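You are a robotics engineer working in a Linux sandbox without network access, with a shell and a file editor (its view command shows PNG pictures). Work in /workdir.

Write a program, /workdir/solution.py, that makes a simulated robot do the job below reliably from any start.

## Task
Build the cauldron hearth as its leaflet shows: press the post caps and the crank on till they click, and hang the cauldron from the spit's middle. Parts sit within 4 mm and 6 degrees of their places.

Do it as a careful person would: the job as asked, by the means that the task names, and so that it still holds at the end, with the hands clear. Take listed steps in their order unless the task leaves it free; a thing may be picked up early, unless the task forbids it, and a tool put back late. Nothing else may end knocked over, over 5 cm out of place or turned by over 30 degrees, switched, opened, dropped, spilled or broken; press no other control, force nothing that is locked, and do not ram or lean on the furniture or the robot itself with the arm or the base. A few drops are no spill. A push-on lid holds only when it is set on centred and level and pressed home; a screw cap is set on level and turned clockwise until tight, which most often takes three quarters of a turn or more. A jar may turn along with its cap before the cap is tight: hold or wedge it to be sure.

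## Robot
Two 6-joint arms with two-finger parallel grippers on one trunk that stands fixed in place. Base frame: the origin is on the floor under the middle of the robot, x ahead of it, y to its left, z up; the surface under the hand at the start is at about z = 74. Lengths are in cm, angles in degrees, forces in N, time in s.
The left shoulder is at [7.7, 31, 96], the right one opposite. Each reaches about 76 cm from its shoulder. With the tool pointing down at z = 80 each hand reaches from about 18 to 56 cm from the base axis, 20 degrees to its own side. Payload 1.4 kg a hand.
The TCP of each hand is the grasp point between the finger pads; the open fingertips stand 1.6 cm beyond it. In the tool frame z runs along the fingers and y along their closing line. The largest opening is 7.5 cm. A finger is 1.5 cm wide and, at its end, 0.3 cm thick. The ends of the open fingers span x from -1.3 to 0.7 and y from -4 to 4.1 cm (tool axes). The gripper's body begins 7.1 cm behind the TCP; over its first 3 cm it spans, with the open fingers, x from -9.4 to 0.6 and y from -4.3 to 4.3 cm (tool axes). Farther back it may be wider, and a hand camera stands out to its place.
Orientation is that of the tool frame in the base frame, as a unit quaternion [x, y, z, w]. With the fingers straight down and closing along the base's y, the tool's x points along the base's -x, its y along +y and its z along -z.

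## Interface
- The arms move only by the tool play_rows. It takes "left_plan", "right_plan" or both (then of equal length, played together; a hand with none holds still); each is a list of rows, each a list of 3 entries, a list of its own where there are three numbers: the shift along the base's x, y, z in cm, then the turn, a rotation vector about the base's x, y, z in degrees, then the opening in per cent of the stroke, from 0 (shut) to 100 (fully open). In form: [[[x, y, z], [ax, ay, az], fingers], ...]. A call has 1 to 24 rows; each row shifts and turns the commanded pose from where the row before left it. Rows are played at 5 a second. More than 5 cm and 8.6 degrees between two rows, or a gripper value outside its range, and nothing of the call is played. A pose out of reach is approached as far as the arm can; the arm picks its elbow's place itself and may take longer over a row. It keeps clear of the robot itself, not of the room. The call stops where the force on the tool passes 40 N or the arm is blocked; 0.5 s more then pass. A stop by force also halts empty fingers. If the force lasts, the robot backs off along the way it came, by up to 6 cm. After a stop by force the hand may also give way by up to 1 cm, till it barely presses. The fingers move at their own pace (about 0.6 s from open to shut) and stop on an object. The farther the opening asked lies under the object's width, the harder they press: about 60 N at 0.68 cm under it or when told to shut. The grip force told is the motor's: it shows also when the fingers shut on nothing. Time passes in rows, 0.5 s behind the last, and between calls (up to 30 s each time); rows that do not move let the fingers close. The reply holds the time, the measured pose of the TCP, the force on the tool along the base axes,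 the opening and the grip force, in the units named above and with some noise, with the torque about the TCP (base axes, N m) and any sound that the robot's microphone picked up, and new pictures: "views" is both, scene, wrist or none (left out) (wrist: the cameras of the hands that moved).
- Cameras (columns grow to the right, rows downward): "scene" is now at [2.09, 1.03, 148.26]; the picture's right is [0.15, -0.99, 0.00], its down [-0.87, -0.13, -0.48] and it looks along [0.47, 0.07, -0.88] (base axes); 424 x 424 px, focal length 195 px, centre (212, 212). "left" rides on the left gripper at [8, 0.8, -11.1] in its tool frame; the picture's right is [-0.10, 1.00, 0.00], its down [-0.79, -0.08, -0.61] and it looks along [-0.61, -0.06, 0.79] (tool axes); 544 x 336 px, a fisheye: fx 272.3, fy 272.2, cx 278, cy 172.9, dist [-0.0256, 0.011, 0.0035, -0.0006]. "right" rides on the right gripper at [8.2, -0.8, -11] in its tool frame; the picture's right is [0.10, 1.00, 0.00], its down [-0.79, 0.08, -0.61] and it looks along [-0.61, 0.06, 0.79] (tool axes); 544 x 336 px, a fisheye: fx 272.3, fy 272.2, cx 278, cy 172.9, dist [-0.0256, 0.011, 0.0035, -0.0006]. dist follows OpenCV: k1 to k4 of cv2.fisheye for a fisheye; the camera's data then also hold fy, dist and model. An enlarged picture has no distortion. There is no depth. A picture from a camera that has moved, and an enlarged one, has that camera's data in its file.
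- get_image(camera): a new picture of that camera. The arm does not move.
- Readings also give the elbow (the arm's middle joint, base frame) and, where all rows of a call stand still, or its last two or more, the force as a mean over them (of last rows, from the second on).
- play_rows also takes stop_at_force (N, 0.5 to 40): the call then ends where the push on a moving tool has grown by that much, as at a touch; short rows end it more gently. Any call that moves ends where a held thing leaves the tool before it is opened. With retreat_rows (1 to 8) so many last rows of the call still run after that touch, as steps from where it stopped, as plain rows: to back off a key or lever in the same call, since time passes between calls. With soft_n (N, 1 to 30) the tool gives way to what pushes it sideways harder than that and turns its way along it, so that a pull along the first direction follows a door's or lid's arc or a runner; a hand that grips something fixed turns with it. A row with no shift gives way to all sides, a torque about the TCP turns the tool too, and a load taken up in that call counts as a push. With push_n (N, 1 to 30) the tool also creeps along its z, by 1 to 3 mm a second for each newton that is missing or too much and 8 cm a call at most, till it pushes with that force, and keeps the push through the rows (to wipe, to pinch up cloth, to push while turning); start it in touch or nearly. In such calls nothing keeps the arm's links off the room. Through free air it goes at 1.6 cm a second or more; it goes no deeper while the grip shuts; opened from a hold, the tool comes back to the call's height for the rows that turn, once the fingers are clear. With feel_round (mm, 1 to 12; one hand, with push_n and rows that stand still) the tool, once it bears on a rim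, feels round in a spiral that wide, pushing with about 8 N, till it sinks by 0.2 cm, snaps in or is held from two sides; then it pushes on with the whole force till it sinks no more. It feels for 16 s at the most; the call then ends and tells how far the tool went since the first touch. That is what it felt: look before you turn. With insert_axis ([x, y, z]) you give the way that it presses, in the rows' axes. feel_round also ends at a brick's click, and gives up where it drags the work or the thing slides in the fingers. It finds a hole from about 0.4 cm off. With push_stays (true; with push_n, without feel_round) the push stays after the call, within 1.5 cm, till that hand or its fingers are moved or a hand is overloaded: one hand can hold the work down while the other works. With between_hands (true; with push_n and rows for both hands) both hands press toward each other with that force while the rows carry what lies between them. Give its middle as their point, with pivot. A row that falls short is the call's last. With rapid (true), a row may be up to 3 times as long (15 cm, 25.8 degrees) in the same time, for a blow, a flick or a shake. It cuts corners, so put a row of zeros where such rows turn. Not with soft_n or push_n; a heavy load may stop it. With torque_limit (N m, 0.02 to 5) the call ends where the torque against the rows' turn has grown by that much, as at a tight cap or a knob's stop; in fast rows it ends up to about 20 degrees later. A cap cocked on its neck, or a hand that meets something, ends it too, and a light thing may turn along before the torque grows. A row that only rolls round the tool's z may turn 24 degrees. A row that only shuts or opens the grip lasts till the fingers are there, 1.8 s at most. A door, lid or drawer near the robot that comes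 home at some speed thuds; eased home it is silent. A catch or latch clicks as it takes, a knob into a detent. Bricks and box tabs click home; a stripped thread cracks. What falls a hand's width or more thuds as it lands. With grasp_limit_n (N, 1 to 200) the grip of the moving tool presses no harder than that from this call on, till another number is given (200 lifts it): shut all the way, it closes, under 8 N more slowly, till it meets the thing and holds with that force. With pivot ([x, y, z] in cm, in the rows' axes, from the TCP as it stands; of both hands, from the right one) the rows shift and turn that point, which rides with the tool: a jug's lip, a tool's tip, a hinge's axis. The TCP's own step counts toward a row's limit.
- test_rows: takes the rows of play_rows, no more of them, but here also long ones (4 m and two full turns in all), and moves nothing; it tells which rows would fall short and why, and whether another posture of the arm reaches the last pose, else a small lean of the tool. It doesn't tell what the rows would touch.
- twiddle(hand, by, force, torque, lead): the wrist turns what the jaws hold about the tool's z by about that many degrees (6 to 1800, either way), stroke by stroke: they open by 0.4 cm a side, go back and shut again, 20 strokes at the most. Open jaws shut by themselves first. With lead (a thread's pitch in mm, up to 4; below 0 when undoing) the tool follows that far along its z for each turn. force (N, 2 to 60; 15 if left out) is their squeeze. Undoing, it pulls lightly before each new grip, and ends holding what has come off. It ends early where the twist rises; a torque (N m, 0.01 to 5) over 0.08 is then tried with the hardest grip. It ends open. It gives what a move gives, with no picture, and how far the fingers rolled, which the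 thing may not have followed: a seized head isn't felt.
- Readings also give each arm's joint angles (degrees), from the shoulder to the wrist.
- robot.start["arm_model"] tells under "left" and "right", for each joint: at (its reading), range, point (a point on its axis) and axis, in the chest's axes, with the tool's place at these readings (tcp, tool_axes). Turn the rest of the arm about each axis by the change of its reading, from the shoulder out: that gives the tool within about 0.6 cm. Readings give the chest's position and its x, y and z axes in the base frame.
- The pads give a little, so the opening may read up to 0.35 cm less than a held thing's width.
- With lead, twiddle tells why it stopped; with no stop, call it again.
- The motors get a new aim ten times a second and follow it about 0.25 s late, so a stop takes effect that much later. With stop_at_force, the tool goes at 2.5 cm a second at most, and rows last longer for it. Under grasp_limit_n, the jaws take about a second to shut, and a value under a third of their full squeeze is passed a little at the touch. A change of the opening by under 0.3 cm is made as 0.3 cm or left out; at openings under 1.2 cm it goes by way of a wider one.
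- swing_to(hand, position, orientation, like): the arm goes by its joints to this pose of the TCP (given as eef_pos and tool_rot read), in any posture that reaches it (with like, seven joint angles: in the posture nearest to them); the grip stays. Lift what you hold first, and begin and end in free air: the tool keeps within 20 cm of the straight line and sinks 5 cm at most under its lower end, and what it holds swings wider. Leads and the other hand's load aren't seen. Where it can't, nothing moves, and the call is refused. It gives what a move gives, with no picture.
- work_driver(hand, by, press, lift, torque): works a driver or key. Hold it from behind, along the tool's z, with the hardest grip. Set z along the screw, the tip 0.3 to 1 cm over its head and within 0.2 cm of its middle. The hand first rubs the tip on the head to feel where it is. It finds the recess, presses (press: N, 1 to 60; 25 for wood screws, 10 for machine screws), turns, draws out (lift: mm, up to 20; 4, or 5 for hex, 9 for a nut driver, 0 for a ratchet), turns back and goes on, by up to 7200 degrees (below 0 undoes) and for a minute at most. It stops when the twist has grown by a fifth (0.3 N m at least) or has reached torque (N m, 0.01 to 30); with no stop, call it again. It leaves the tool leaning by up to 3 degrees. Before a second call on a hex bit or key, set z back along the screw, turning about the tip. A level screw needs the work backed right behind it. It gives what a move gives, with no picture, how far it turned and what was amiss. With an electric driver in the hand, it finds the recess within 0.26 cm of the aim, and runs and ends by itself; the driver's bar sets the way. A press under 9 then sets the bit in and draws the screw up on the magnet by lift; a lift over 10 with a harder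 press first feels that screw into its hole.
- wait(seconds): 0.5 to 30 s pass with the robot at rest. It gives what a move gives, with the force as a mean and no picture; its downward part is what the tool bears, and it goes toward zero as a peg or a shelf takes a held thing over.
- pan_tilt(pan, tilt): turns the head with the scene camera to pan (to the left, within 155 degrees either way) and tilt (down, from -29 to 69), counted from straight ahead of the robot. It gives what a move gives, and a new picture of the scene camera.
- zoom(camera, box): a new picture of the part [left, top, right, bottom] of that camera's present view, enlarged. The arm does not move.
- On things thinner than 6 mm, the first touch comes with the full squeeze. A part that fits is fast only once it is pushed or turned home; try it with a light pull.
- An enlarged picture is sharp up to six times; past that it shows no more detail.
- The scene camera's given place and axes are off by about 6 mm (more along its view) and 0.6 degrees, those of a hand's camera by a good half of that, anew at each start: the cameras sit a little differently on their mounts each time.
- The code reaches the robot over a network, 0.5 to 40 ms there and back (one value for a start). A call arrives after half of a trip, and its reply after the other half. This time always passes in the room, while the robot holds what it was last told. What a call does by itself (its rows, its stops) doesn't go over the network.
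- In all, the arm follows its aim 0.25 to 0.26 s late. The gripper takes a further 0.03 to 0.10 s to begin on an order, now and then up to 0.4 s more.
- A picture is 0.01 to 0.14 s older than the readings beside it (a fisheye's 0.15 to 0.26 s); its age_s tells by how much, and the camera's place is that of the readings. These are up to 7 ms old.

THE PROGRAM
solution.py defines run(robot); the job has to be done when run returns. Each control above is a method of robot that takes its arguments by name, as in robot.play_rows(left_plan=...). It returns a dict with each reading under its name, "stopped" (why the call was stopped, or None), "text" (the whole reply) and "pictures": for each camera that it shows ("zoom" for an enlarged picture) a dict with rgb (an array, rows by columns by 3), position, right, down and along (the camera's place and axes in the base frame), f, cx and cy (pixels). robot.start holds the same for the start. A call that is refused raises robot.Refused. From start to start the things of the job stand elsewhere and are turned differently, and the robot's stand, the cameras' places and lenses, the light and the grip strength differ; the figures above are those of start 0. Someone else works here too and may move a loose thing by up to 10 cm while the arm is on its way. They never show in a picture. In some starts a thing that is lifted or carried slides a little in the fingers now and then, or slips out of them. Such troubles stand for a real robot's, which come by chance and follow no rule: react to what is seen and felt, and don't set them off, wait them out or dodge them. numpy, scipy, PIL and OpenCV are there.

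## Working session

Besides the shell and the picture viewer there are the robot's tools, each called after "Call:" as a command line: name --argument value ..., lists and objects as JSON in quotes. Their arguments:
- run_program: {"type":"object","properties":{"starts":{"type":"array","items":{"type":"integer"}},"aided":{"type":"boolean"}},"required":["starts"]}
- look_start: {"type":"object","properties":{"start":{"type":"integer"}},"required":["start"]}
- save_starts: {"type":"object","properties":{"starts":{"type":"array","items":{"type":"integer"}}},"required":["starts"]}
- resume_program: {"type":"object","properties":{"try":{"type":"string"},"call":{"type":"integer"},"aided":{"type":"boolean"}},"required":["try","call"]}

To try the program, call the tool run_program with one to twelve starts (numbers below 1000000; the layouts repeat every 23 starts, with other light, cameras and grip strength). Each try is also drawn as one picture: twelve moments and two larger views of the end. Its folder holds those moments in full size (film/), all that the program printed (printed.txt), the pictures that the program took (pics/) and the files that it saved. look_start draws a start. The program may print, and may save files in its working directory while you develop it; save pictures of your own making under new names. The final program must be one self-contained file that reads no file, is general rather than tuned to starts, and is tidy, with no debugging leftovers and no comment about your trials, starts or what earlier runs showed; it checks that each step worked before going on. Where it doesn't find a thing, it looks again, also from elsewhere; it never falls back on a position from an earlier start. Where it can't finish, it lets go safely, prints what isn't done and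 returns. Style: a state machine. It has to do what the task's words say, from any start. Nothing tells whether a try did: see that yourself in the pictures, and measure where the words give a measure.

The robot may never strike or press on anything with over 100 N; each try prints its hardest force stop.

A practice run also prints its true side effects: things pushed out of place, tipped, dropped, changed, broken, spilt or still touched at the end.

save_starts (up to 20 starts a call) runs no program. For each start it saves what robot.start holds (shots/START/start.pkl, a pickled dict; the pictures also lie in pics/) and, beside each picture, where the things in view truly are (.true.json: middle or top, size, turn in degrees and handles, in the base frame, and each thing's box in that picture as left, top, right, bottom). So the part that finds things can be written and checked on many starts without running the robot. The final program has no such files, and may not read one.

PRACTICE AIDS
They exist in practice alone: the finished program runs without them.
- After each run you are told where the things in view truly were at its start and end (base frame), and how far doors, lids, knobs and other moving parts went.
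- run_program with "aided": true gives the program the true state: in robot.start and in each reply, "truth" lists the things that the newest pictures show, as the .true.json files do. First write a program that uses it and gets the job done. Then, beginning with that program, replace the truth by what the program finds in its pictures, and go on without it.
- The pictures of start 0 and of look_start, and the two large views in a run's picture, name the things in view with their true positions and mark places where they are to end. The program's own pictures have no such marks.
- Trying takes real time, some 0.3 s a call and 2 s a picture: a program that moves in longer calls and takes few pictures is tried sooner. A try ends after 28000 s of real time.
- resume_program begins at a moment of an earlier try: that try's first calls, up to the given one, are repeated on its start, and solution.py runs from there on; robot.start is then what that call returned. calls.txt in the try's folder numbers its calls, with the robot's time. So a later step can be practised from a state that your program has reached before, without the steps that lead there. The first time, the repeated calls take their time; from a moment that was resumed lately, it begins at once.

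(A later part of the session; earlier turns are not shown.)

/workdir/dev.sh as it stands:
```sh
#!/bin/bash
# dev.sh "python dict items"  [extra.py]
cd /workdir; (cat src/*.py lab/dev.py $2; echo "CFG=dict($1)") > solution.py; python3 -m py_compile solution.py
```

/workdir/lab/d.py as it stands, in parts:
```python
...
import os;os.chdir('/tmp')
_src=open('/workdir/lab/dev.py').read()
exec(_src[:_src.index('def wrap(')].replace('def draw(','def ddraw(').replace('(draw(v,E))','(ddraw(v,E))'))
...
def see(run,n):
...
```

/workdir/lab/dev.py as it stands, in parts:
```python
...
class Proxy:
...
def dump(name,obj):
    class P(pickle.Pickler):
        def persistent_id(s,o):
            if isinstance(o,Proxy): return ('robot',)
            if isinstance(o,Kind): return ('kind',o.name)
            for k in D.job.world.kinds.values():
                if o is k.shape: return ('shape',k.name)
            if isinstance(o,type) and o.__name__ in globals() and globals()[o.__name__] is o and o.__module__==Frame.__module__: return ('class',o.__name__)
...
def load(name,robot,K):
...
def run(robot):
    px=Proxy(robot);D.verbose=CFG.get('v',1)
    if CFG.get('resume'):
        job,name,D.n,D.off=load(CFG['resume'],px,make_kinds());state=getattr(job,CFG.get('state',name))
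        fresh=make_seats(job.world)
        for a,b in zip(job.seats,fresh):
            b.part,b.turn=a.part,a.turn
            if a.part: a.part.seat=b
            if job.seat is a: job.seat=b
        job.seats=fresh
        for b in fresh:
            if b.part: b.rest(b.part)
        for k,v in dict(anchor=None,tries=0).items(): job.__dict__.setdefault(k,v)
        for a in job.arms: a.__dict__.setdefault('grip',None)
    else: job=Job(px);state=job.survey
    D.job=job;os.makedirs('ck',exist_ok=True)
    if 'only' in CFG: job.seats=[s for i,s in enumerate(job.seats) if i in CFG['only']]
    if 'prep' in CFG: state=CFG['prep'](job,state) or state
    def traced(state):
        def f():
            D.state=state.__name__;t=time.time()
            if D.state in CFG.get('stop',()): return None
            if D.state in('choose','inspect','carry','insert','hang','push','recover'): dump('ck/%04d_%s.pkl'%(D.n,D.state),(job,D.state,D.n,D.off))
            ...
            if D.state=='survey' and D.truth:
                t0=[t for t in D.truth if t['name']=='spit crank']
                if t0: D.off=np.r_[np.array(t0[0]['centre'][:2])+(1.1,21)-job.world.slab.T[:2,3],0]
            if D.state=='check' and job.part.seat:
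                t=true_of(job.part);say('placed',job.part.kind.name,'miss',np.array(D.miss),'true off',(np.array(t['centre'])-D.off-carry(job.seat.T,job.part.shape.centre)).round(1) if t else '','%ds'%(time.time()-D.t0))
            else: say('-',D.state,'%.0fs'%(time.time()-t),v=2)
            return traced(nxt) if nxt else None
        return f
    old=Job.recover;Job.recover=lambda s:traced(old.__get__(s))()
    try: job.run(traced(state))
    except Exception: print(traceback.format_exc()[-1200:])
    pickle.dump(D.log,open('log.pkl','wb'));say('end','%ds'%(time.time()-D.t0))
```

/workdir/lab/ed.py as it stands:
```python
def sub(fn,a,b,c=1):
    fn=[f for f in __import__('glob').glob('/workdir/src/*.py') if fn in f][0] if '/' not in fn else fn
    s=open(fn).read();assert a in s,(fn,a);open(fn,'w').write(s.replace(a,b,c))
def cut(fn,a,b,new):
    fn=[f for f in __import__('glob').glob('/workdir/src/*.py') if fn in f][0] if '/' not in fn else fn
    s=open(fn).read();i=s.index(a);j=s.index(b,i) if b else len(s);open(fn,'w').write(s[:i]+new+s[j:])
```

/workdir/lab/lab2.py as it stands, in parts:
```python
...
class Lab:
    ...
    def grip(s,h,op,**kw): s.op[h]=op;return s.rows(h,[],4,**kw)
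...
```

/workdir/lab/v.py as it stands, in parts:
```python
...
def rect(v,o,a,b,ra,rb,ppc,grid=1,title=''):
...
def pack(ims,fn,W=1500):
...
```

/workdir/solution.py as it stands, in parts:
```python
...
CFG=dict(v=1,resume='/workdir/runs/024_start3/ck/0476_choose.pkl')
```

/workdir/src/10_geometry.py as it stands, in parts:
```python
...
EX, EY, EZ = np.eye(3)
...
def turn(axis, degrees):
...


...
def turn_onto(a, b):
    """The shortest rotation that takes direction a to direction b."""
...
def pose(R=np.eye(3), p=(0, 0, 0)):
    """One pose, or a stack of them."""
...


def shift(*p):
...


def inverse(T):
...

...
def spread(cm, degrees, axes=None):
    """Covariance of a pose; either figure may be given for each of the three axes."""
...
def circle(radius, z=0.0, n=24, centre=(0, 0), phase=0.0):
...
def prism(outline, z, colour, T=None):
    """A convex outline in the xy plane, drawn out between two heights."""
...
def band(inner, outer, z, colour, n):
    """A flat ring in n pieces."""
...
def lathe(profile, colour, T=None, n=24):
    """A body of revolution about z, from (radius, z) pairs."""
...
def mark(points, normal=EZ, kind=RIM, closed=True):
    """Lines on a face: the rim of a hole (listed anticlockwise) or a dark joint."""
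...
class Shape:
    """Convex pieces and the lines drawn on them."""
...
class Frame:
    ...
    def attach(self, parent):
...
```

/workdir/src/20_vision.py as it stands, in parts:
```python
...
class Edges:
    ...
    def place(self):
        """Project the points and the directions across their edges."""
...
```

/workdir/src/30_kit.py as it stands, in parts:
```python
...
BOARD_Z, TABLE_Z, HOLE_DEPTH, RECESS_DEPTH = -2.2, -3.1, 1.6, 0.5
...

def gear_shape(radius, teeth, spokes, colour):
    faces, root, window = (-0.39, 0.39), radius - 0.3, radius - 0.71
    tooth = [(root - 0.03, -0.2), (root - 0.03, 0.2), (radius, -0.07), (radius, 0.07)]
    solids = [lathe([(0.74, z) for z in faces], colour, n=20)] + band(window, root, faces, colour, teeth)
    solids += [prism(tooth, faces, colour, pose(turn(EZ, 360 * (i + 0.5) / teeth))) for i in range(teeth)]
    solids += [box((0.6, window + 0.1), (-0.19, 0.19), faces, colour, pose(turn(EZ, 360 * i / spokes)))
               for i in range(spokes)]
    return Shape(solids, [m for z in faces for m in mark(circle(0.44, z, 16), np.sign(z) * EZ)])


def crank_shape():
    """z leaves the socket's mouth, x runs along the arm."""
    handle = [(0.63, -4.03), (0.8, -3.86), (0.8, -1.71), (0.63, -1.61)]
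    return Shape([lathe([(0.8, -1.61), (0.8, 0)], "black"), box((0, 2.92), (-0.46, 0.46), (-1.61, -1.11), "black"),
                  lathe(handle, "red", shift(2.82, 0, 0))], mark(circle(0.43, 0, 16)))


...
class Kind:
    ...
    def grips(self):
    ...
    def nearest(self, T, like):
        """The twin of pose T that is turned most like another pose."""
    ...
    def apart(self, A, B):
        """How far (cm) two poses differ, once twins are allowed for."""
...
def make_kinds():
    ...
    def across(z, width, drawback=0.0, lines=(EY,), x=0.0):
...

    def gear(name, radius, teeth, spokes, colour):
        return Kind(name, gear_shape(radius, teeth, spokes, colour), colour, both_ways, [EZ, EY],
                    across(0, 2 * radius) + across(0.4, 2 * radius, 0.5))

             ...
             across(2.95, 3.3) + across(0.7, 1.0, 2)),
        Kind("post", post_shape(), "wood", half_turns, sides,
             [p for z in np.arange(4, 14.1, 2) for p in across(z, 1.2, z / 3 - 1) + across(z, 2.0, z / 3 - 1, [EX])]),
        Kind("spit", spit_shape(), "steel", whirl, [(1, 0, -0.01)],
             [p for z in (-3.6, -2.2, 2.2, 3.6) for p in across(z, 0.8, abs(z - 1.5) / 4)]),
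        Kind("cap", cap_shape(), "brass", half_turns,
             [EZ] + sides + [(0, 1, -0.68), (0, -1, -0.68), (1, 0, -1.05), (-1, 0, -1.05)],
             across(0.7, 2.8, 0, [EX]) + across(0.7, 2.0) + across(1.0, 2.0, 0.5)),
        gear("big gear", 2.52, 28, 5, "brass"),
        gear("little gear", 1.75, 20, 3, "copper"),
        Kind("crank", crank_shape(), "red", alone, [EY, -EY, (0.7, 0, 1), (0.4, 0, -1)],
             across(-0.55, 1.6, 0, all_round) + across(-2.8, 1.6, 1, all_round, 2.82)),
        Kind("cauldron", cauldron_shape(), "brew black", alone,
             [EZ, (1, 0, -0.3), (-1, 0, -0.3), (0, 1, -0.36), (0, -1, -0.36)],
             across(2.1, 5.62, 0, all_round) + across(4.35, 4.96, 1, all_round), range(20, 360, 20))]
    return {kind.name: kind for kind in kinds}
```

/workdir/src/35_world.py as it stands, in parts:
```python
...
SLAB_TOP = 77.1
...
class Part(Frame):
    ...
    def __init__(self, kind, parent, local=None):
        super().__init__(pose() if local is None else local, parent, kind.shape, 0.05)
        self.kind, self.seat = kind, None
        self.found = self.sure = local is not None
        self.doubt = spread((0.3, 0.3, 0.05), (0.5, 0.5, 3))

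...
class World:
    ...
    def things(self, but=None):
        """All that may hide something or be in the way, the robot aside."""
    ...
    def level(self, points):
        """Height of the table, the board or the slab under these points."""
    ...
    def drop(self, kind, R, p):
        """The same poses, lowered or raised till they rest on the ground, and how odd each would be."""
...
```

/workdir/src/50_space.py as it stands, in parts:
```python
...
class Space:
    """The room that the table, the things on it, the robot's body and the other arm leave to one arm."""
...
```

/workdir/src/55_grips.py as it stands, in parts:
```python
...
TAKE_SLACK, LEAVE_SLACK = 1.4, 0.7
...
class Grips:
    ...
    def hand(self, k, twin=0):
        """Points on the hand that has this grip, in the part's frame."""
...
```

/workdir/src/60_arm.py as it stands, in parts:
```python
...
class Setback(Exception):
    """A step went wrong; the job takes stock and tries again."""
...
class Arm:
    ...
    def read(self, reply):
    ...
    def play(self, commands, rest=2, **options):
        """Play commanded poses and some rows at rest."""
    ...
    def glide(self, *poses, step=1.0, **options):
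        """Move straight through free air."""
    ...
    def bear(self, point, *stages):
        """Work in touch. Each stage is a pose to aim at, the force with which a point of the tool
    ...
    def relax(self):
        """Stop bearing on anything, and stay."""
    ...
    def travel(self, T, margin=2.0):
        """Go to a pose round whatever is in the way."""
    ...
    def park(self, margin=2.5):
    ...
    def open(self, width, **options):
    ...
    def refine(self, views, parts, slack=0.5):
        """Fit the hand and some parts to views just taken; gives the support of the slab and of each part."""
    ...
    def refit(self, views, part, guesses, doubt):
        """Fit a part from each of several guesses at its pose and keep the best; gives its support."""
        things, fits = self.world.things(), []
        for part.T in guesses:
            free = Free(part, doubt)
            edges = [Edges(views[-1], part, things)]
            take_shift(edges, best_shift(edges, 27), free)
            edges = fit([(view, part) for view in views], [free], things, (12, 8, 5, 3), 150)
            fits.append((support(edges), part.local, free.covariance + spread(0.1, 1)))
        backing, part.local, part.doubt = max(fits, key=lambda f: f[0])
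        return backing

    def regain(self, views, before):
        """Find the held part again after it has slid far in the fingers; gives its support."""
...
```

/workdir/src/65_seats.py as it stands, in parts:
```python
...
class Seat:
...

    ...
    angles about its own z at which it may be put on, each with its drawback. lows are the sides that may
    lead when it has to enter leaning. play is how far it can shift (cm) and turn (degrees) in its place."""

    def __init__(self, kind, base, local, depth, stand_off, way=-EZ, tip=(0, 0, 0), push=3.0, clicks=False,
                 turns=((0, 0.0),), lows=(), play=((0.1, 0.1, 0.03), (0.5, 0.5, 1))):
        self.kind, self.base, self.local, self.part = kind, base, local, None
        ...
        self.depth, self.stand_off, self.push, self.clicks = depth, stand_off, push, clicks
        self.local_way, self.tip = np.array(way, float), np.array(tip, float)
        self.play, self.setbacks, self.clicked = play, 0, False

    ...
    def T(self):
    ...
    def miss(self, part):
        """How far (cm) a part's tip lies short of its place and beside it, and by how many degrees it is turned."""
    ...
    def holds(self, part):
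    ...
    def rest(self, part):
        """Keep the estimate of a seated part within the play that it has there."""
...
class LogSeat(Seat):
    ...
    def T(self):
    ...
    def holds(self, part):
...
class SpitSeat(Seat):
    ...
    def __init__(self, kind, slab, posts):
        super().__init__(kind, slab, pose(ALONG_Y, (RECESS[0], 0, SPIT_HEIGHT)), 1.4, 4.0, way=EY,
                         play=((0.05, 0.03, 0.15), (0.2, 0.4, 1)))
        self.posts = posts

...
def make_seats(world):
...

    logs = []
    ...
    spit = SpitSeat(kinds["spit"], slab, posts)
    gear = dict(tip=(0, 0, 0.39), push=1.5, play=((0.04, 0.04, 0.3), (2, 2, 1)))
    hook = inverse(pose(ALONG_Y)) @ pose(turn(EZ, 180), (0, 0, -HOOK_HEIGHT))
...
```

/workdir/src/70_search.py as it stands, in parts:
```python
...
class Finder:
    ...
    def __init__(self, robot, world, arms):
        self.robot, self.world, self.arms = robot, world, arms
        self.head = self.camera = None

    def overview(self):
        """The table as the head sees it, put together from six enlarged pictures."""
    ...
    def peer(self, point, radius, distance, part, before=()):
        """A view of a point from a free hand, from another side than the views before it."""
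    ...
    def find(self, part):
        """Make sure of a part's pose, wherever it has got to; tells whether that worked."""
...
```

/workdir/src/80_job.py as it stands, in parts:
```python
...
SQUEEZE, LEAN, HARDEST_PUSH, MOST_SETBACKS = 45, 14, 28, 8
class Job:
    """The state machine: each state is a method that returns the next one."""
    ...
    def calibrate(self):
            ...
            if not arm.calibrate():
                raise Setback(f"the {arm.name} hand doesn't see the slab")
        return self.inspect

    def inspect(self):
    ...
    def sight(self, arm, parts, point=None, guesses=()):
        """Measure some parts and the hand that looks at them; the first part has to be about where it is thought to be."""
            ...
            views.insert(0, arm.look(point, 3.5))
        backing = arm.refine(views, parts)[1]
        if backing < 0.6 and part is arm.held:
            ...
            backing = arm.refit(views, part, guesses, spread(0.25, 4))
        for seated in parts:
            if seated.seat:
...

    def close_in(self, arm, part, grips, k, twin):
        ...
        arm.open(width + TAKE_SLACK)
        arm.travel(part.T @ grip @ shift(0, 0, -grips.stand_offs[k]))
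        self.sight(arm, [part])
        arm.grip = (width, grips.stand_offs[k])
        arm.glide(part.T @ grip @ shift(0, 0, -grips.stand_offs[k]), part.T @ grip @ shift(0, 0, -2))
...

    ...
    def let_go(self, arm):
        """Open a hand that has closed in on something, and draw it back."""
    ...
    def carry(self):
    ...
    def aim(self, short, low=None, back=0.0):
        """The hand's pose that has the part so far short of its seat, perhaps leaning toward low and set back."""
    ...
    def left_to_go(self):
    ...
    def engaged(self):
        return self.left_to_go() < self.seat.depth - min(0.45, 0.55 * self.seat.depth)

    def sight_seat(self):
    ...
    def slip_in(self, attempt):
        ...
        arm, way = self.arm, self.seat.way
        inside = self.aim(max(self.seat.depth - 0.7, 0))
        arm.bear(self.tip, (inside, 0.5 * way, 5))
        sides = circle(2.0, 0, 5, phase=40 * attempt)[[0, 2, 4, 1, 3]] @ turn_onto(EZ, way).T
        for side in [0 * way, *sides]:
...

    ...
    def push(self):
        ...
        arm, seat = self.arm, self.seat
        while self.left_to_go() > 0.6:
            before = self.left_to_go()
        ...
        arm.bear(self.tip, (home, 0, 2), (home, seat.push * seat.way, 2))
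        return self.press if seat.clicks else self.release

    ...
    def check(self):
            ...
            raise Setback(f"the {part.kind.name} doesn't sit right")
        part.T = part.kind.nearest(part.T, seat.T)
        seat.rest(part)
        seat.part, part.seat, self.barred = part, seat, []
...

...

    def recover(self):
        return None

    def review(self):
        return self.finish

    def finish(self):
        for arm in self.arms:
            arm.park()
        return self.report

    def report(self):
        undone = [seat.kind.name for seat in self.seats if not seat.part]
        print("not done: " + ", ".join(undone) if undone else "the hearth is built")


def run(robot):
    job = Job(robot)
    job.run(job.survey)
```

View /tmp/o.png

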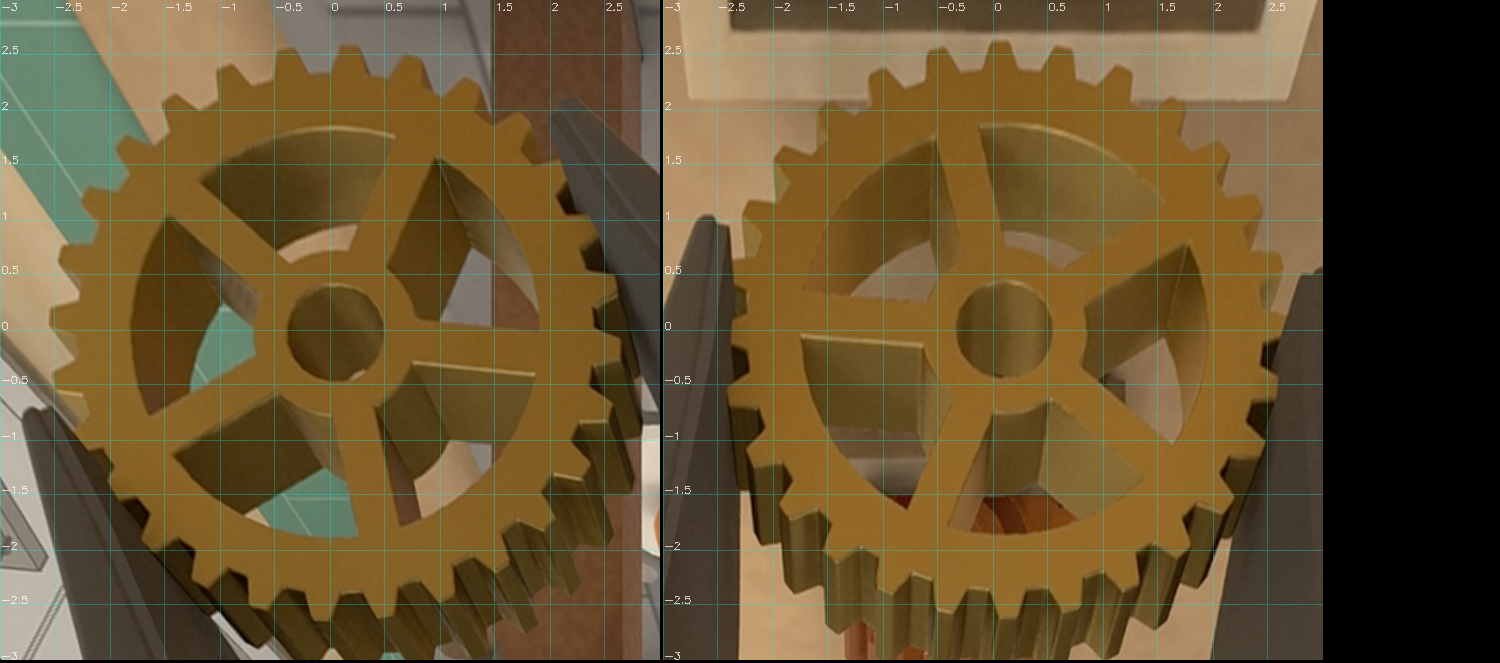

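```bash
cd /workdir; python3 - <<'E'
exec(open('lab/ed.py').read())
cut('30_kit','def gear_shape','def crank_shape','''def gear_shape(radius, teeth, colour):
    """The hub and the toothed rim; the spokes are left out."""
    faces, tip, root, window = (-0.39, 0.39), radius + 0.08, radius - 0.15, radius - 0.64
    tooth = [(root - 0.03, -0.2), (root - 0.03, 0.2), (tip, -0.09), (tip, 0.09)]
    solids = [lathe([(0.75, z) for z in faces], colour, n=20)] + band(window, root, faces, colour, teeth)
    solids += [prism(tooth, faces, colour, pose(turn(EZ, 360 * (i + 0.5) / teeth))) for i in range(teeth)]
    return Shape(solids, [m for z in faces for m in mark(circle(0.44, z, 16), np.sign(z) * EZ)])


''')
sub('30_kit','def gear(name, radius, teeth, spokes, colour):','def gear(name, radius, teeth, colour):')
sub('30_kit','gear_shape(radius, teeth, spokes, colour), colour','gear_shape(radius, teeth, colour), colour')
sub('30_kit','across(0, 2 * radius) + across(0.4, 2 * radius, 0.5))','across(0, 2 * radius) + across(0.4, 2 * radius, 0.5), [180 / teeth])')
sub('30_kit','2.52, 28, 5, "brass"','2.5, 28, "brass"')
sub('30_kit','1.75, 20, 3, "copper"','1.75, 20, "copper"')
sub('35_world','spread((0.3, 0.3, 0.05), (0.5, 0.5, 3))','spread((0.3, 0.3, 0.05), (0.5, 0.5 if kind.name == "post" else 4, 3))')
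sub('65_seats','lows=(), play','lows=(), give=0.0, play')
sub('65_seats','self.play, self.setbacks, self.clicked = play, 0, False','self.give, self.play, self.setbacks, self.clicked = give, play, 0, False')
sub('65_seats','''play is how far it can shift (cm) and turn (degrees) in its place."""''','''The seat yields by give before it resists. play is how far the part can
    shift (cm) and turn (degrees) in its place."""''')
sub('65_seats','push=1.5, play','push=1.5, give=0.9, play')
sub('65_seats','play=((0.05, 0.03, 0.15), (0.2, 0.4, 1))','play=((0.05, 0.03, 0.3), (0.2, 0.4, 1))')
cut('80_job','        backing = arm.refine(views, parts)[1]','        for seated in parts','''        if len(guesses):
            arm.refit(views, part, guesses, part.doubt)
        backing = arm.refine(views, parts)[1]
        if backing < 0.6 and part is arm.held:
            backing = arm.regain(views, before)
''')
sub('80_job','''        arm.travel(part.T @ grip @ shift(0, 0, -grips.stand_offs[k]))
        self.sight(arm, [part])
''','''        arm.travel(part.T @ grip @ shift(0, 0, -grips.stand_offs[k]))
        self.sight(arm, [part])
''')
sub('80_job','''        part.T = part.kind.nearest(part.T, seat.T)
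        seat.rest(part)''','''        seat.rest(part)''')
sub('80_job','''        return self.left_to_go() < self.seat.depth - min(0.45, 0.55 * self.seat.depth)''','''        return self.left_to_go() < self.seat.entry - self.seat.give''')
sub('65_seats','''        return short < self.depth - min(0.45, 0.55 * self.depth) and beside < 0.35 and \\
            abs(part.T[:3, 2] @ self.T[:3, 2]) > 0.98''','''        return short < self.entry and beside < 0.35 and abs(part.T[:3, 2] @ self.T[:3, 2]) > 0.98''')
sub('65_seats','''        self.local_way, self.tip''','''        self.entry = depth - min(0.45, 0.55 * depth)
        self.local_way, self.tip''')
sub('80_job','''        inside = self.aim(max(self.seat.depth - 0.7, 0))
        arm.bear(self.tip, (inside, 0.5 * way, 5))
''','''        inside = self.aim(max(self.seat.depth - 0.7, 0) - self.seat.give)
        arm.bear(self.tip, (inside, 0.5 * way, 5 + int(5 * self.seat.give)))
''')
cut('80_job','        while self.left_to_go() > 0.6','        return self.press if','''        while self.left_to_go() > 0.6 - seat.give:
            before = self.left_to_go()
            arm.bear(self.tip, (self.aim(before - 0.5), 0.5 * seat.push * seat.way, 3))
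            if before - self.left_to_go() < 0.15:
                break
        if not seat.give:
            arm.bear(self.tip, (self.aim(max(self.left_to_go() - 0.6, 0)), 0, 3))
            self.sight_seat()
        home = self.aim(max(self.left_to_go() - 0.6, -seat.give))
        arm.bear(self.tip, (home, 0, 2), (home, seat.push * seat.way, 2))
        if seat.give:
            arm.bear(self.tip, (self.aim(min(self.left_to_go() + 0.5, max(self.left_to_go(), 0))), 0, 3))
''')
cut('80_job','    def recover(self','    def finish(self','''    def recover(self):
        """After a setback, get the hands free of the work and see what is left to go on with."""
        arm, part, seat = self.arm, self.part, self.seat
        self.tries += 1
        if arm.held:
            arm.play([], 3)
            if arm.width < arm.grip[0] - 0.6 or arm.width < 0.3:
                part.attach(self.world.slab)
                part.found = part.sure = False
                arm.held = None
        if arm.held and (seat.clicked or arm.clicked):
            seat.clicked = True
            return self.release
        self.let_go(arm.other)
        if not arm.held:
            self.let_go(arm)
            if not self.finder.surveyed:
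                return self.survey if seat.setbacks < 3 else self.finish
            return self.choose if seat.setbacks < MOST_SETBACKS else self.finish
        arm.relax()
        short, beside, _ = seat.miss(part)
        if isinstance(seat, HookSeat):
            course = seat.course()
            k = np.argmin([part.kind.apart(T, part.T) for T in course])
            if part.kind.apart(course[k], part.T) < 1.5:
                arm.glide(*[T @ inverse(part.local) for T in course[k:]], step=0.5)
        elif short < seat.depth + 1 and beside < 1:
            arm.glide(shift((short - seat.depth - 1.5) * seat.way) @ arm.hand.T, step=0.4, stop_at_force=15)
        return self.carry if self.tries < 2 and seat.setbacks < MOST_SETBACKS else self.set_down

    def set_down(self):
        """Lay the held part on a free spot, to take it anew or to leave it there."""
        arm, part, world, rng = self.arm, self.part, self.world, self.world.rng
        ups = part.kind.ups[rng.integers(len(part.kind.ups), size=2500)]
        R = np.array([turn(EZ, rng.uniform(0, 360)) @ turn_onto(up, EZ) for up in ups])
        spots = carry(world.slab.T, rng.uniform((-15, -30, 0), (6, 30, 0), (len(R), 3)))
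        p, oddness = world.drop(part.kind, R, spots - R @ part.shape.centre)
        hands, space = pose(R, p) @ inverse(part.local), Space(arm, alone=True)
        cost = space.cost(hands, arm.width + LEAVE_SLACK, 0.2) + 100 * oddness + 30 * (world.level(spots) > SLAB_TOP - 1)
        cost += np.ptp(world.level(spots[:, None] + circle(part.shape.radius + 1, 0, 8)), axis=1) * 10
        cost += 20 * (space.tree.query(spots + BOARD_Z * EZ)[0] < part.shape.radius + 2)
        best = np.argsort(cost)[:200]
        cost[best] += space.cost(shift(0, 0, 1.5) @ hands[best], arm.width, 1.0, arm.load())
        best = best[cost[best].argmin()]
        if np.isinf(cost[best]):
            raise Setback(f"there is no room to set the {part.kind.name} down")
        arm.other.park()
        arm.travel(shift(0, 0, 3) @ hands[best])
        arm.glide(shift(0, 0, 0.5) @ hands[best])
        arm.bear((0, 0, 0), (hands[best], -1.5 * EZ, 4))
        self.let_go(arm)
        part.found, part.sure = True, False
        return self.choose if self.seat.setbacks < MOST_SETBACKS else self.finish

    def review(self):
        """Look once more at every part; one that has left its place is put on again."""
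        for self.seat in self.seats:
            seat, part = self.seat, self.seat.part
            view = self.finder.peer(part.middle, part.shape.radius + 2, 15 + part.shape.radius, part)
            arm = next(arm for arm in self.arms if arm.name == view.source)
            part.doubt = spread(0.2, 2)
            if (arm.refine([view], [part])[1] > 0.5 and seat.holds(part)) or seat.clicks:
                seat.rest(part)
            elif self.finder.find(part) and not seat.holds(part):
                seat.part = part.seat = None
                raise Setback(f"the {part.kind.name} has left its place")
            else:
                part.found = True
                seat.rest(part)
        return self.finish

''')
sub('70_search','''        self.head = self.camera = None
''','''        self.head = self.camera = None
        self.surveyed = False
''')
sub('80_job','''                raise Setback(f"the {arm.name} hand doesn't see the slab")
''','''                raise Setback(f"the {arm.name} hand doesn't see the slab")
        self.finder.surveyed = True
''')
sub('/workdir/lab/dev.py',"        for a in job.arms: a.__dict__.setdefault('grip',None)\n","        job.finder.surveyed=True\n        for a in job.arms: a.__dict__.setdefault('grip',None)\n")
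sub('/workdir/lab/dev.py',"    old=Job.recover;Job.recover=lambda s:traced(old.__get__(s))()\n","    job.recover=traced(job.recover)\n")
sub('/workdir/lab/dev.py',"            if isinstance(o,Proxy): return ('robot',)\n","            if isinstance(o,Proxy) or getattr(o,'__name__','')=='f': return ('robot',)\n")
sub('/workdir/lab/dev.py',"state=getattr(job,CFG.get('state',name))","job.__dict__.pop('recover',0);state=getattr(job,CFG.get('state',name))")
E
cat > /tmp/a.py <<'E'
exec(open('/workdir/lab/d.py').read())
for n in (524,526,532,535,537,539):
    o=''
    for ph in (0,6.4):
        arm,V,parts,t,off=see('025_start3',n);p=parts[0];p.local=p.local@pose(turn(EZ,ph));p.doubt=spread(.3,4);r=arm.refine(V,parts);e=p.middle+off-t['centre'];ray=p.middle-V[0].camera.T[:3,3]
        o+=' | %s %s %.1f'%(np.array(r),e,100*e@ray/(ray@ray))
    print(n,o)
E
python3 /tmp/a.py
```

```text
524  | [0.   0.59] [-0.08 -0.01  0.02] -0.1 | [0.   0.84] [-0.09 -0.03  0.05] -0.3
526  | [0.   0.83] [-0.12 -0.02  0.05] -0.3 | [0.   0.55] [-0.11 -0.13  0.2 ] -1.3
532  | [0.92 0.83] [-0.1  -0.04  0.03] -0.3 | [0.92 0.53] [-0.08 -0.19  0.19] -1.8
535  | [0.9  0.82 0.94] [-0.07 -0.06  0.07] -0.7 | [0.9  0.56 0.94] [-0.1  -0.12  0.13] -1.3
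537  | [0.83 0.84 0.9 ] [-0.02  0.02  0.02] -0.1 | [0.84 0.52 0.9 ] [-0.05 -0.05  0.1 ] -0.8
539  | [0.86 0.84 0.88] [-0.05  0.01  0.02] -0.2 | [0.86 0.52 0.87] [-0.11 -0.12  0.14] -1.4
```

```bash
cd /workdir; python3 - <<'E'
exec(open('lab/ed.py').read())
sub('80_job','''        arm.travel(part.T @ grip @ shift(0, 0, -grips.stand_offs[k]))
        self.sight(arm, [part])
''','''        arm.travel(part.T @ grip @ shift(0, 0, -grips.stand_offs[k]))
        phases = [0, *part.kind.phases] if part.kind.round else []
        self.sight(arm, [part], guesses=[part.T @ pose(turn(EZ, a)) for a in phases])
''')
sub('60_arm','''        things, fits = self.world.things(), []
        for part.T in guesses:''','''        things, fits = self.world.things(), []
        for part.T in guesses:''')
E
./dev.sh "v=1,resume='/workdir/runs/025_start3/ck/0550_recover.pkl'" && echo ok
```

```text
ok
```

Call:
resume_program --try "025_start3" --call 550 --aided true

```text
start 3: the program ran to its end; ended at 2113 s after 582 calls; force stops 0; side effects: none; picture: runs/026_start3/film.png
truly, at the start (base frame, cm): flame light middle [54.4, 20.9, 76.8], turned -25.0 degrees; fire ring middle [29.8, 44.9, 75.6], turned 95.0 degrees; forked post middle [51.1, 42.0, 83.0], turned -90.0 degrees; forked post middle [51.1, 36.2, 83.0], turned 0.0 degrees; spit bar middle [39.8, -18.0, 76.5], turned -90.0 degrees; big spit gear middle [50.3, -11.9, 77.4], turned 180.0 degrees; little spit gear middle [50.3, -6.4, 76.6], turned 180.0 degrees; hook cauldron middle [29.7, 29.2, 79.9], turned -87.0 degrees; fire log middle [29.5, 21.5, 75.6], turned 178.0 degrees; fire log middle [29.5, 12.0, 75.6], turned 178.0 degrees; fire log middle [29.5, 2.5, 75.6], turned 178.0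 degrees; little pumpkin middle [30.4, -9.9, 77.2], turned -91.0 degrees; little toadstool middle [39.1, -14.2, 77.4], turned 7.0 degrees; post cap middle [54.6, 49.5, 75.1], turned 95.0 degrees; post cap middle [54.7, 37.6, 76.0], turned 114.0 degrees; spit crank middle [42.2, -9.0, 75.7], turned 0.0 degrees
truly, at the end (base frame, cm): flame light middle [46.0, 12.1, 78.4], turned -41.0 degrees; fire ring middle [46.0, 12.0, 77.8], turned 60.0 degrees; forked post middle [46.1, 4.6, 83.6], turned -90.0 degrees; forked post middle [46.0, 19.6, 83.6], turned -89.0 degrees; spit bar middle [46.0, 11.7, 90.1], turned -179.0 degrees; big spit gear middle [46.1, 3.0, 90.0], turned -179.0 degrees; little spit gear middle [46.1, 2.2, 90.0], turned -179.0 degrees; hook cauldron middle [29.7, 29.2, 79.9], turned -87.0 degrees; fire log middle [39.6, 18.7, 77.8], turned 48.0 degrees; fire log middle [38.1, 18.6, 77.8], turned 143.0 degrees; fire log middle [38.9, 18.6, 78.9], turned 103.0 degrees; little pumpkin middle [38.9, 3.1, 77.8], turned -67.0 degrees; little toadstool middle [38.5, 9.1, 78.0], turned -102.0 degrees; post cap middle [46.1, 4.6, 91.9], turned 90.0 degrees; post cap middle [45.9, 19.6, 91.9], turned 91.0 degrees; spit crank middle [46.1, -0.3, 88.7], turned 65.0 degrees
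554 inspect big gear False [-0.36 0.21] [45.7 2.1 90.3] e [-1.35 6.14 14.4] tilt 90.7/166 ray 1439.9%
565 inspect big gear False [0.79 0.34] [47.2 -4.2 75.6] e [0.15 -0.13 -0.29] tilt 4.6/166 ray -29.4%
setback: the big gear isn't where it was
688 placed big gear miss [0.03 0.02 0.98] true off [-0.1 0.1 -0.1] 200s
setback: the little gear doesn't go in
setback: the little gear can't be put on as it is held
setback: the little gear can't be put on as it is held
setback: the little gear can't be put on as it is held
setback: the little gear can't be put on as it is held
setback: the little gear can't be put on as it is held
setback: the little gear can't be put on as it is held
1010 placed little gear miss [-0.48 0.11 0.55] true off [-0. -0. -0.1] 578s
1100 placed crank miss [-0.01 0.15 0.3] true off [-0. 0.1 0.] 689s
setback: no grip suits the cauldron
setback: no grip suits the cauldron
setback: no grip suits the cauldron
setback: no grip suits the cauldron
setback: no grip suits the cauldron
setback: no grip suits the cauldron
setback: no grip suits the cauldron
setback: no grip suits the cauldron
not done: cauldron
1132 end 783s
```

```bash
cd /workdir; f=runs/026_start3/full.txt; awk '$1<=760' $f | grep -v " - \| guess " | cut -c1-135 | awk '$1<660 && / at /{next} {print}' | head -110
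```

```text
554 inspect big gear False [-0.36 0.21] [45.7 2.1 90.3] e [-1.35 6.14 14.4] tilt 90.7/166 ray 1439.9%
565 inspect big gear False [0.79 0.34] [47.2 -4.2 75.6] e [0.15 -0.13 -0.29] tilt 4.6/166 ray -29.4%
638 inspect big gear True [0.66 0.37] [47.3 -4. 75.5] e [0.18 0.08 -0.43] tilt 5.3/166 ray -42.9%
638 plan big gear right w 5.00 pad [-0.2 0. 0.7] z [-0.3 0.5 -0.8] off 3.00
642 see big gear [0.97 0.42] h 0.09 p 0.22 0.6 e [0.5 0.36 -0.29] tilt 4.6/166 ray 1.2%
644 see big gear [0.56 0.38] h 0.21 p 0.10 0.2 e [0.56 0.44 -0.27] tilt 4.6/166 ray 1.3%
655 inspect big gear True [0.76 0.56] [47.1 -4.1 76.] e [0.06 -0.02 0.07] tilt 14.3/166 ray -0.0%
655 plan big gear right w 5.00 pad [0. 0. 0.4] z [-0.2 0.4 -0.9] off 3.00
660 see big gear [0.85 0.81] h 0.10 p 0.09 0.6 e [-0.23 -0.05 -0.04] tilt 13.5/166 ray 0.2%
662 see big gear [0.83 0.77] h 0.03 p 0.02 0.1 e [-0.21 -0.05 -0.04] tilt 13.4/166 ray 0.2%
668 see big gear [0.98 0.78] h 0.16 p 0.04 1.5 e [0.02 -0.01 0.02] tilt 13.6/166 ray -0.1%
672 see big gear [0.93 0.83 0.7] h 0.11 p 0.01 1.0 e [-0.04 0.04 0.05] tilt 89.4/90 ray 0.2%
673 at [-0.17 -4.12 -0.1] [-0.2 0. 0.1] F [-1.3 -0.5 -0.5] w 4.96
674 see big gear [0.9 0.84 0.64] h 0.02 p 0.00 0.3 e [0.04 0.05 0.05] tilt 89.3/90 ray 0.3%
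675 at [-0.04 -3.49 -0.03] [-0.1 0. 0.3] F [-1.5 -0.6 -0.8] w 4.96
676 see big gear [0.93 0.84 0.64] h 0.02 p 0.00 0.0 e [0. 0.06 -0.02] tilt 89.7/90 ray 0.4%
677 at [0.1 -3.12 0.11] [0.2 -0. -0.1] F [0.5 -0. -0.2] w 4.96
678 at [-0.12 -3.22 -0.01] [-0.2 0. 0.1] F [-0.8 -0.3 -0.6] w 4.96
679 at [-0.01 -3.01 0.02] [-0. 0. -0.1] F [0.7 0.2 -0.3] w 4.96
680 at [-0.29 -1.01 0.02] [0.4 -0. 0.5] F [-1.3 -0.8 -0.8] w 4.96
681 at [-0.14 -0.25 -0. ] [0.3 -0. 0.5] F [-1.8 -1. -0.9] w 4.96
682 at [-0.17 0.45 0. ] [0.3 -0. 0.7] F [-1.4 -0.8 -0.6] w 4.96
683 at [-0.16 1.09 0.08] [0.4 -0. 0.2] F [-1.1 -1.4 -0.6] w 4.96
684 at [0.04 0.71 0.01] [0.2 -0. 0.2] F [1.2 0.6 -0.3] w 4.96
685 at [0.02 0.75 -0. ] [0.2 -0. 0.3] F [0.8 0.2 -0.1] w 4.96
688 see big gear [0.89 0.49 0.99] h 0.16 p 0.17 0.3 e [0.09 -0.15 0.1] tilt 90.0/90 ray -1.0%
688 miss [0.03 0.02 0.98]
688 placed big gear miss [0.03 0.02 0.98] true off [-0.1 0.1 -0.1] 200s
688 plan little gear right w 3.50 pad [-0.3 0. 0.6] z [0. 0.6 -0.8] off 3.00
692 see little gear [0. 0.77] h 0.00 p 0.00 0.5 e [-0.09 -0.13 -0.08] tilt 90.1/90 ray 0.3%
694 see little gear [0. 0.84] h 0.16 p 0.09 0.1 e [-0.1 -0.04 -0.11] tilt 90.2/90 ray 0.5%
701 see little gear [0. 0.77] h 0.00 p 0.05 2.2 e [-0.03 -0.1 -0.17] tilt 89.8/90 ray 1.0%
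703 see little gear [0. 0.7 0.94] h 0.09 p 0.16 0.5 e [0.2 0.11 -0.15] tilt 90.9/89 ray 1.7%
704 at [-0.09 -3.28 -0.17] [-0.5 0. 0.4] F [0. -0.4 -0.8] w 3.38
705 see little gear [0. 0.69 0.97] h 0.11 p 0.08 0.6 e [0.16 0.1 -0.18] tilt 90.4/89 ray 1.6%
706 at [0.01 -2.62 0.14] [0.2 -0. -0.] F [-0.4 -0.2 -0.7] w 3.38
707 at [0.04 -2.62 0.17] [0.1 -0. -0.1] F [-0.2 -0.3 -0.] w 3.38
708 at [-0.02 -2.64 -0.19] [-0.2 0. -0.1] F [-0.3 -0.2 -0.1] w 3.38
709 at [0.01 -2.67 -0.06] [-0.1 0. -0.1] F [0.1 -0.1 -0.7] w 3.38
710 at [-0.05 -2.61 -0. ] [0. 0. 0.2] F [0.1 -0.2 -0.4] w 3.38
711 see little gear [0. 0.7 0.91] h 0.05 p 0.10 0.2 e [0.23 -0.1 -0.12] tilt 90.1/90 ray 1.6%
712 at [0.06 -2.41 0.03] [0.2 -0. 0.1] F [-0.5 -0.6 0.4] w 3.38
713 at [-0.05 -2.32 -0.08] [0. 0. 0.2] F [0.2 -0.4 -1.3] w 3.38
714 at [0.01 -2.3 0. ] [0.1 -0. -0.1] F [0.8 -0. -0.8] w 3.38
715 at [0.3 -0.93 -0.1] [-0.3 -0. -1.3] F [-1. -2.8 0.4] w 3.38
716 at [0.38 -0.88 -0.07] [-0.4 -0. -1.4] F [-0.3 -2.7 0.4] w 3.38
717 at [0.61 -0.92 -0.08] [-0.4 -0. -1.9] F [0.3 -2.6 0.1] w 3.38
718 at [0.44 -0.83 -0.19] [-0.4 -0. -1.6] F [-0.1 -2.5 -0.2] w 3.38
719 at [0.54 -0.9 -0.06] [-0.3 -0. -1.7] F [-0.2 -2.5 0.4] w 3.38
720 at [0.49 -0.91 -0.31] [-0.6 0. -1.7] F [0. -2.5 -0.5] w 3.38
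721 at [0.44 -0.86 -0.3] [-0.6 -0. -1.7] F [0.1 -2.6 0.] w 3.38
722 at [0.72 -1.15 -0.47] [-0.9 0. -2.6] F [0.1 -1.3 0.] w 3.38
723 at [0.83 -2.13 -0.62] [-1. -0. -3.] F [0.8 0.4 -1.1] w 3.38
724 see little gear [0. 0.74 0.62] h 0.20 p 0.12 0.4 e [0.39 -0.18 -0.32] tilt 91.1/89 ray 3.1%
725 at [0.11 -3.33 0.41] [0.2 -0. -0.3] F [0.5 0.4 -0.4] w 3.38
726 see little gear [0. 0.7 0.84] h 0.15 p 0.02 0.6 e [0.42 -0.15 -0.21] tilt 90.5/90 ray 2.9%
727 at [-0.19 -2.62 -0.18] [-0.2 0. 0.1] F [-0.1 -0.3 0.2] w 3.38
728 at [-0.05 -2.73 -0.22] [-0.2 0. 0.1] F [-0.3 0.2 -0.3] w 3.38
729 at [-0.13 -2.67 -0.08] [-0.2 0. 0.1] F [0.3 0.2 -1.1] w 3.38
730 at [-0.09 -2.6 -0.03] [-0.1 0. 0.2] F [-0.3 -0.3 -0.2] w 3.38
731 at [0.1 -2.68 0.07] [0.1 -0. -0.2] F [0. -0.1 -0.3] w 3.38
732 see little gear [0. 0.76 0.9] h 0.04 p 0.12 0.9 e [0.38 0.02 -0.27] tilt 90.9/90 ray 3.0%
733 at [0.07 -2.34 0.15] [0.1 -0. -0.2] F [-0.6 -0.4 -0.3] w 3.38
734 at [-0.03 -2.31 0.11] [0.2 -0. 0.2] F [-0.5 0.1 0.2] w 3.38
735 at [-0.05 -2.33 -0.16] [-0.3 0. -0.2] F [0.3 -0.2 -1.2] w 3.38
736 at [-0.01 -2.38 0.08] [0.3 -0. 0.2] F [-0.5 0.1 -0.1] w 3.38
737 at [0. -2.45 0.02] [-0.2 0. -0.2] F [-0.2 -0.4 -0.5] w 3.38
738 at [0.35 -0.87 -0.07] [-0.3 -0. -1.] F [-0.8 -3.3 0.5] w 3.38
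739 at [0.41 -0.82 -0.07] [-0.1 -0. -1.1] F [-0.6 -3. 0.4] w 3.38
740 at [0.57 -0.88 -0.34] [-0.5 -0. -1.5] F [-0.1 -2.3 0.] w 3.38
741 at [0.4 -0.8 -0.34] [-0.5 -0. -1.] F [-0.7 -2.6 0.] w 3.38
742 at [0.6 -0.87 -0.24] [-0.4 -0. -1.7] F [0.2 -2.5 -0.7] w 3.38
743 at [0.2 -0.9 -0.8] [-1. 0. -1.2] F [-0.4 -2.5 -0.6] w 3.38
744 at [0.53 -0.79 -0.11] [-0.1 -0. -1.2] F [-0.8 -3.1 0.4] w 3.38
745 at [0.84 -1.13 -0.21] [-0.3 -0. -2.1] F [-0.8 -1.2 0.3] w 3.38
746 at [0.97 -2.05 -0.1] [-0.2 -0. -2.1] F [0.9 0.5 -0.9] w 3.38
747 see little gear [0. 0.77 0.6] h 0.04 p 0.09 0.4 e [0.39 -0.14 -0.19] tilt 90.3/90 ray 2.7%
748 at [0.01 -3.3 -0.13] [-0.2 0. -0.2] F [0.8 0.4 -1.] w 3.38
749 see little gear [0. 0.76 0.95] h 0.10 p 0.02 0.4 e [0.23 -0.06 -0.2] tilt 90.4/90 ray 1.9%
750 at [-0.12 -2.76 -0.02] [0.1 0. 0.2] F [-1.1 -0.7 0.1] w 3.38
751 at [-0.03 -2.69 -0.05] [-0. 0. 0.] F [-0.6 -0.5 -0.2] w 3.38
752 at [0.05 -2.59 0.21] [0.2 -0. 0.] F [-0.4 -0.5 0.1] w 3.38
753 at [-0.04 -2.63 -0.03] [-0. 0. 0.] F [-0.2 -0. -0.2] w 3.38
754 see little gear [0. 0.78 0.93] h 0.06 p 0.02 0.6 e [0.24 0.04 -0.26] tilt 89.8/91 ray 2.3%
755 at [-0.12 -2.35 -0. ] [0.2 -0. 0.1] F [-0.6 -0.6 -0.2] w 3.38
756 at [-0. -2.32 -0.07] [-0.2 0. 0.2] F [-0.1 -0.1 -1.] w 3.38
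757 at [-0. -2.34 -0.02] [-0.1 0. 0.1] F [0.4 0.1 -1.] w 3.38
758 at [0.19 -0.82 -0.09] [-0.3 -0. -0.9] F [-0.8 -2.8 0.4] w 3.38
759 at [0.27 -0.76 -0.08] [-0.4 -0. -1.] F [-0.3 -2.7 -0.4] w 3.38
760 at [0.12 -0.81 -0.71] [-1.1 0. -1.2] F [-0.5 -2. -1.3] w 3.38
```

```bash
cd /workdir; f=runs/026_start3/full.txt; awk '$1>800' $f | grep -v " guess \| at \| - [cr]" | cut -c1-125 | grep -v "see little" | head -90; cat > /tmp/a.py <<'E'
exec(open('/workdir/lab/d.py').read())
ims=[]
for n in (703,732):
    arm,V,parts,t,off=see('026_start3',n);arm.refine(V,parts);c=np.array(t['centre'])-off
    ims+=[rect(V[-1],c+(0,y,0),(-1,0,0),(0,0,-1),(-2.2,2.2),(-2.2,2.2),120,.5) for y in (-0.4,)]
ims.append(np.array(Image.open('/workdir/runs/026_start3/dbg/0732_0.jpg')))
pack(ims,'/tmp/o.png')
E
python3 /tmp/a.py
```

```text
841 - set_down 17s
845 inspect little gear True [0.36 0.74] [32.8 -1.1 76.5] e [0.18 -0.04 -0.19] tilt 90.0/90 ray 0.2%
845 plan little gear right w 3.50 pad [-0.3 0. 0.6] z [0.4 -0.5 -0.8] off 3.00
855 - pick 11s
865 - set_down 11s
870 inspect little gear True [0.7 0.73] [29. -17.9 76.7] e [-0.38 -0.04 0.09] tilt 90.2/90 ray 0.6%
870 plan little gear right w 3.50 pad [-0.3 0. 0.6] z [-0. 0.6 -0.8] off 3.00
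880 - pick 11s
890 - set_down 9s
894 inspect little gear True [0.4 0.64] [31. -10. 76.8] e [-0.24 -0.19 0.05] tilt 89.5/90 ray 0.1%
894 plan little gear right w 3.50 pad [-0.3 0. 0.6] z [0.4 -0.5 -0.8] off 3.00
904 - pick 12s
914 - set_down 11s
918 inspect little gear True [0.19 0.64] [41.5 -15.5 76.6] e [-0.13 0.06 -0.03] tilt 88.9/90 ray -0.4%
918 plan little gear right w 3.50 pad [-0.3 0. 0.6] z [-0.1 0.7 -0.7] off 3.00
929 - pick 13s
938 - set_down 14s
942 inspect little gear True [0.27 0.84] [48.9 -17.9 76.4] e [0.1 -0.02 -0.18] tilt 89.7/90 ray 0.6%
942 plan little gear right w 3.50 pad [-0.3 0. 0.6] z [0. 0.6 -0.8] off 3.00
953 - pick 21s
963 - set_down 11s
970 inspect little gear True [0.66 0.73] [33.6 5.7 75.] e [0.09 -0.16 -0.27] tilt 1.2/0 ray 0.1%
970 plan little gear right w 3.50 pad [0.1 0. 0.7] z [0.1 -0.1 -1.] off 3.00
984 - pick 12s
1003 - insert 10s
1006 - push 4s
1010 miss [-0.48 0.11 0.55]
1010 placed little gear miss [-0.48 0.11 0.55] true off [-0. -0. -0.1] 578s
1010 plan crank right w 1.60 pad [2.8 -0.3 -2.9] z [0. 0.3 -0.9] off 3.00
1014 see crank [0.99 0.84] h 0.06 p 0.25 1.0 e [-0.16 0.15 -0.15] tilt 90.5/90 ray 1.3%
1016 see crank [1. 0.86] h 0.04 p 0.02 0.1 e [-0.16 0.17 -0.15] tilt 90.5/90 ray 1.4%
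1022 - pick 19s
1023 see crank [0.97 0.88] h 0.10 p 0.08 1.1 e [-0.1 -0.03 -0.11] tilt 90.5/90 ray 0.3%
1027 see spit [0.88 0.82] h 0.10 p 0.09 0.5 e [0.02 -0.18 0.02] tilt 89.7/90 ray 0.6%
1029 see spit [0.86 0.83] h 0.04 p 0.02 0.1 e [0.03 -0.2 0.02] tilt 89.9/90 ray 0.7%
1033 - steady 8s
1035 see crank [0.93 0.85 0. ] h 0.13 p 0.03 0.3 e [0.02 0.04 -0.05] tilt 89.6/91 ray 0.4%
1038 see crank [0.95 0.86 0. ] h 0.05 p 0.02 0.2 e [0. -0. -0.03] tilt 90.0/90 ray 0.1%
1042 see crank [0.91 0.83 0. ] h 0.09 p 0.02 0.1 e [0.12 0.03 -0.05] tilt 89.6/91 ray 0.6%
1048 - insert 13s
1050 see crank [0.94 0.86 0. ] h 0.11 p 0.02 0.1 e [0.03 -0.01 -0.06] tilt 90.4/90 ray 0.2%
1051 - push 4s
1053 other [-0.05 -0.03 0.02] F [-0.6 3.8 0.5]
1055 other [-0.08 -0.14 -0. ] F [-0.8 6. 0.6]
1057 other [-0.09 -0.19 -0.02] F [-0.2 8.6 0.7]
1059 other [-0.08 -0.25 0. ] F [-0.4 10.3 0.3]
1061 other [-0.07 -0.32 0. ] F [0.5 12.5 1.4]
1062 > heard: snap
1063 other [-0.05 -0.42 0.03] F [0.4 15. 1.1]
1065 other [-0.05 -0.37 0.01] F [-0.7 11.7 2.]
1067 other [-0.05 -0.28 -0.02] F [-1.7 7.6 1.1]
1069 other [-0.06 -0.23 -0.03] F [-0.2 5.8 2.1]
1071 other [-0.03 -0.17 -0.05] F [-0.6 2.5 2.3]
1073 other [-0.06 -0.09 -0.05] F [-1.7 -1.2 2.]
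1073 - press 27s
1081 see crank [0.95 0.87 0. ] h 0.04 p 0.05 0.2 e [0.12 -0.06 -0.02] tilt 90.4/90 ray 0.1%
1081 miss [0.08 0.14 1.28]
1081 miss [ 0.08 0.14 133.86]
1084 see crank [0. 0.88] h 0.11 p 0.03 0.4 e [0.1 -0.07 -0.02] tilt 90.2/90 ray -0.6%
1086 see crank [0. 0.92] h 0.12 p 0.04 0.2 e [0.09 -0.03 -0.03] tilt 90.1/90 ray -0.4%
1091 see crank [0. 0.93 0.76] h 0.15 p 0.17 1.2 e [-0.04 0.12 0.12] tilt 90.0/90 ray 0.8%
1096 - swing 27s
1100 see crank [0. 0.93 0.76] h 0.06 p 0.06 0.1 e [0.12 -0.04 0.1] tilt 89.9/90 ray 0.2%
1100 miss [-0.01 0.15 0.3]
1100 miss [-0.01 0.15 0.3]
1100 miss [-0.01 0.15 0.3]
1100 placed crank miss [-0.01 0.15 0.3] true off [-0. 0.1 0.] 689s
1106 inspect cauldron True [0.03 0.67] [29.3 28.8 80.] e [0.06 0.16 0.05] tilt 0.3/0 ray 0.2%
1110 inspect cauldron True [0.15 0.69] [29.4 28.9 80.] e [0.08 0.3 0.09] tilt 0.3/0 ray 0.3%
1114 inspect cauldron True [0.13 0.68] [29.4 28.9 80.] e [0.1 0.32 0.09] tilt 0.4/0 ray 0.3%
1118 inspect cauldron True [0.14 0.67] [29.4 28.9 80.] e [0.08 0.32 0.09] tilt 0.4/0 ray 0.3%
1122 inspect cauldron True [0.14 0.69] [29.4 29. 80.] e [0.09 0.34 0.06] tilt 0.5/0 ray 0.4%
1126 inspect cauldron True [0.14 0.67] [29.3 28.9 80.] e [0.08 0.33 0.07] tilt 0.2/0 ray 0.4%
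1130 inspect cauldron True [0.15 0.68] [29.3 28.9 80.] e [0.06 0.29 0.09] tilt 0.2/0 ray 0.3%
1132 - finish 2s
1132 end 783s
```

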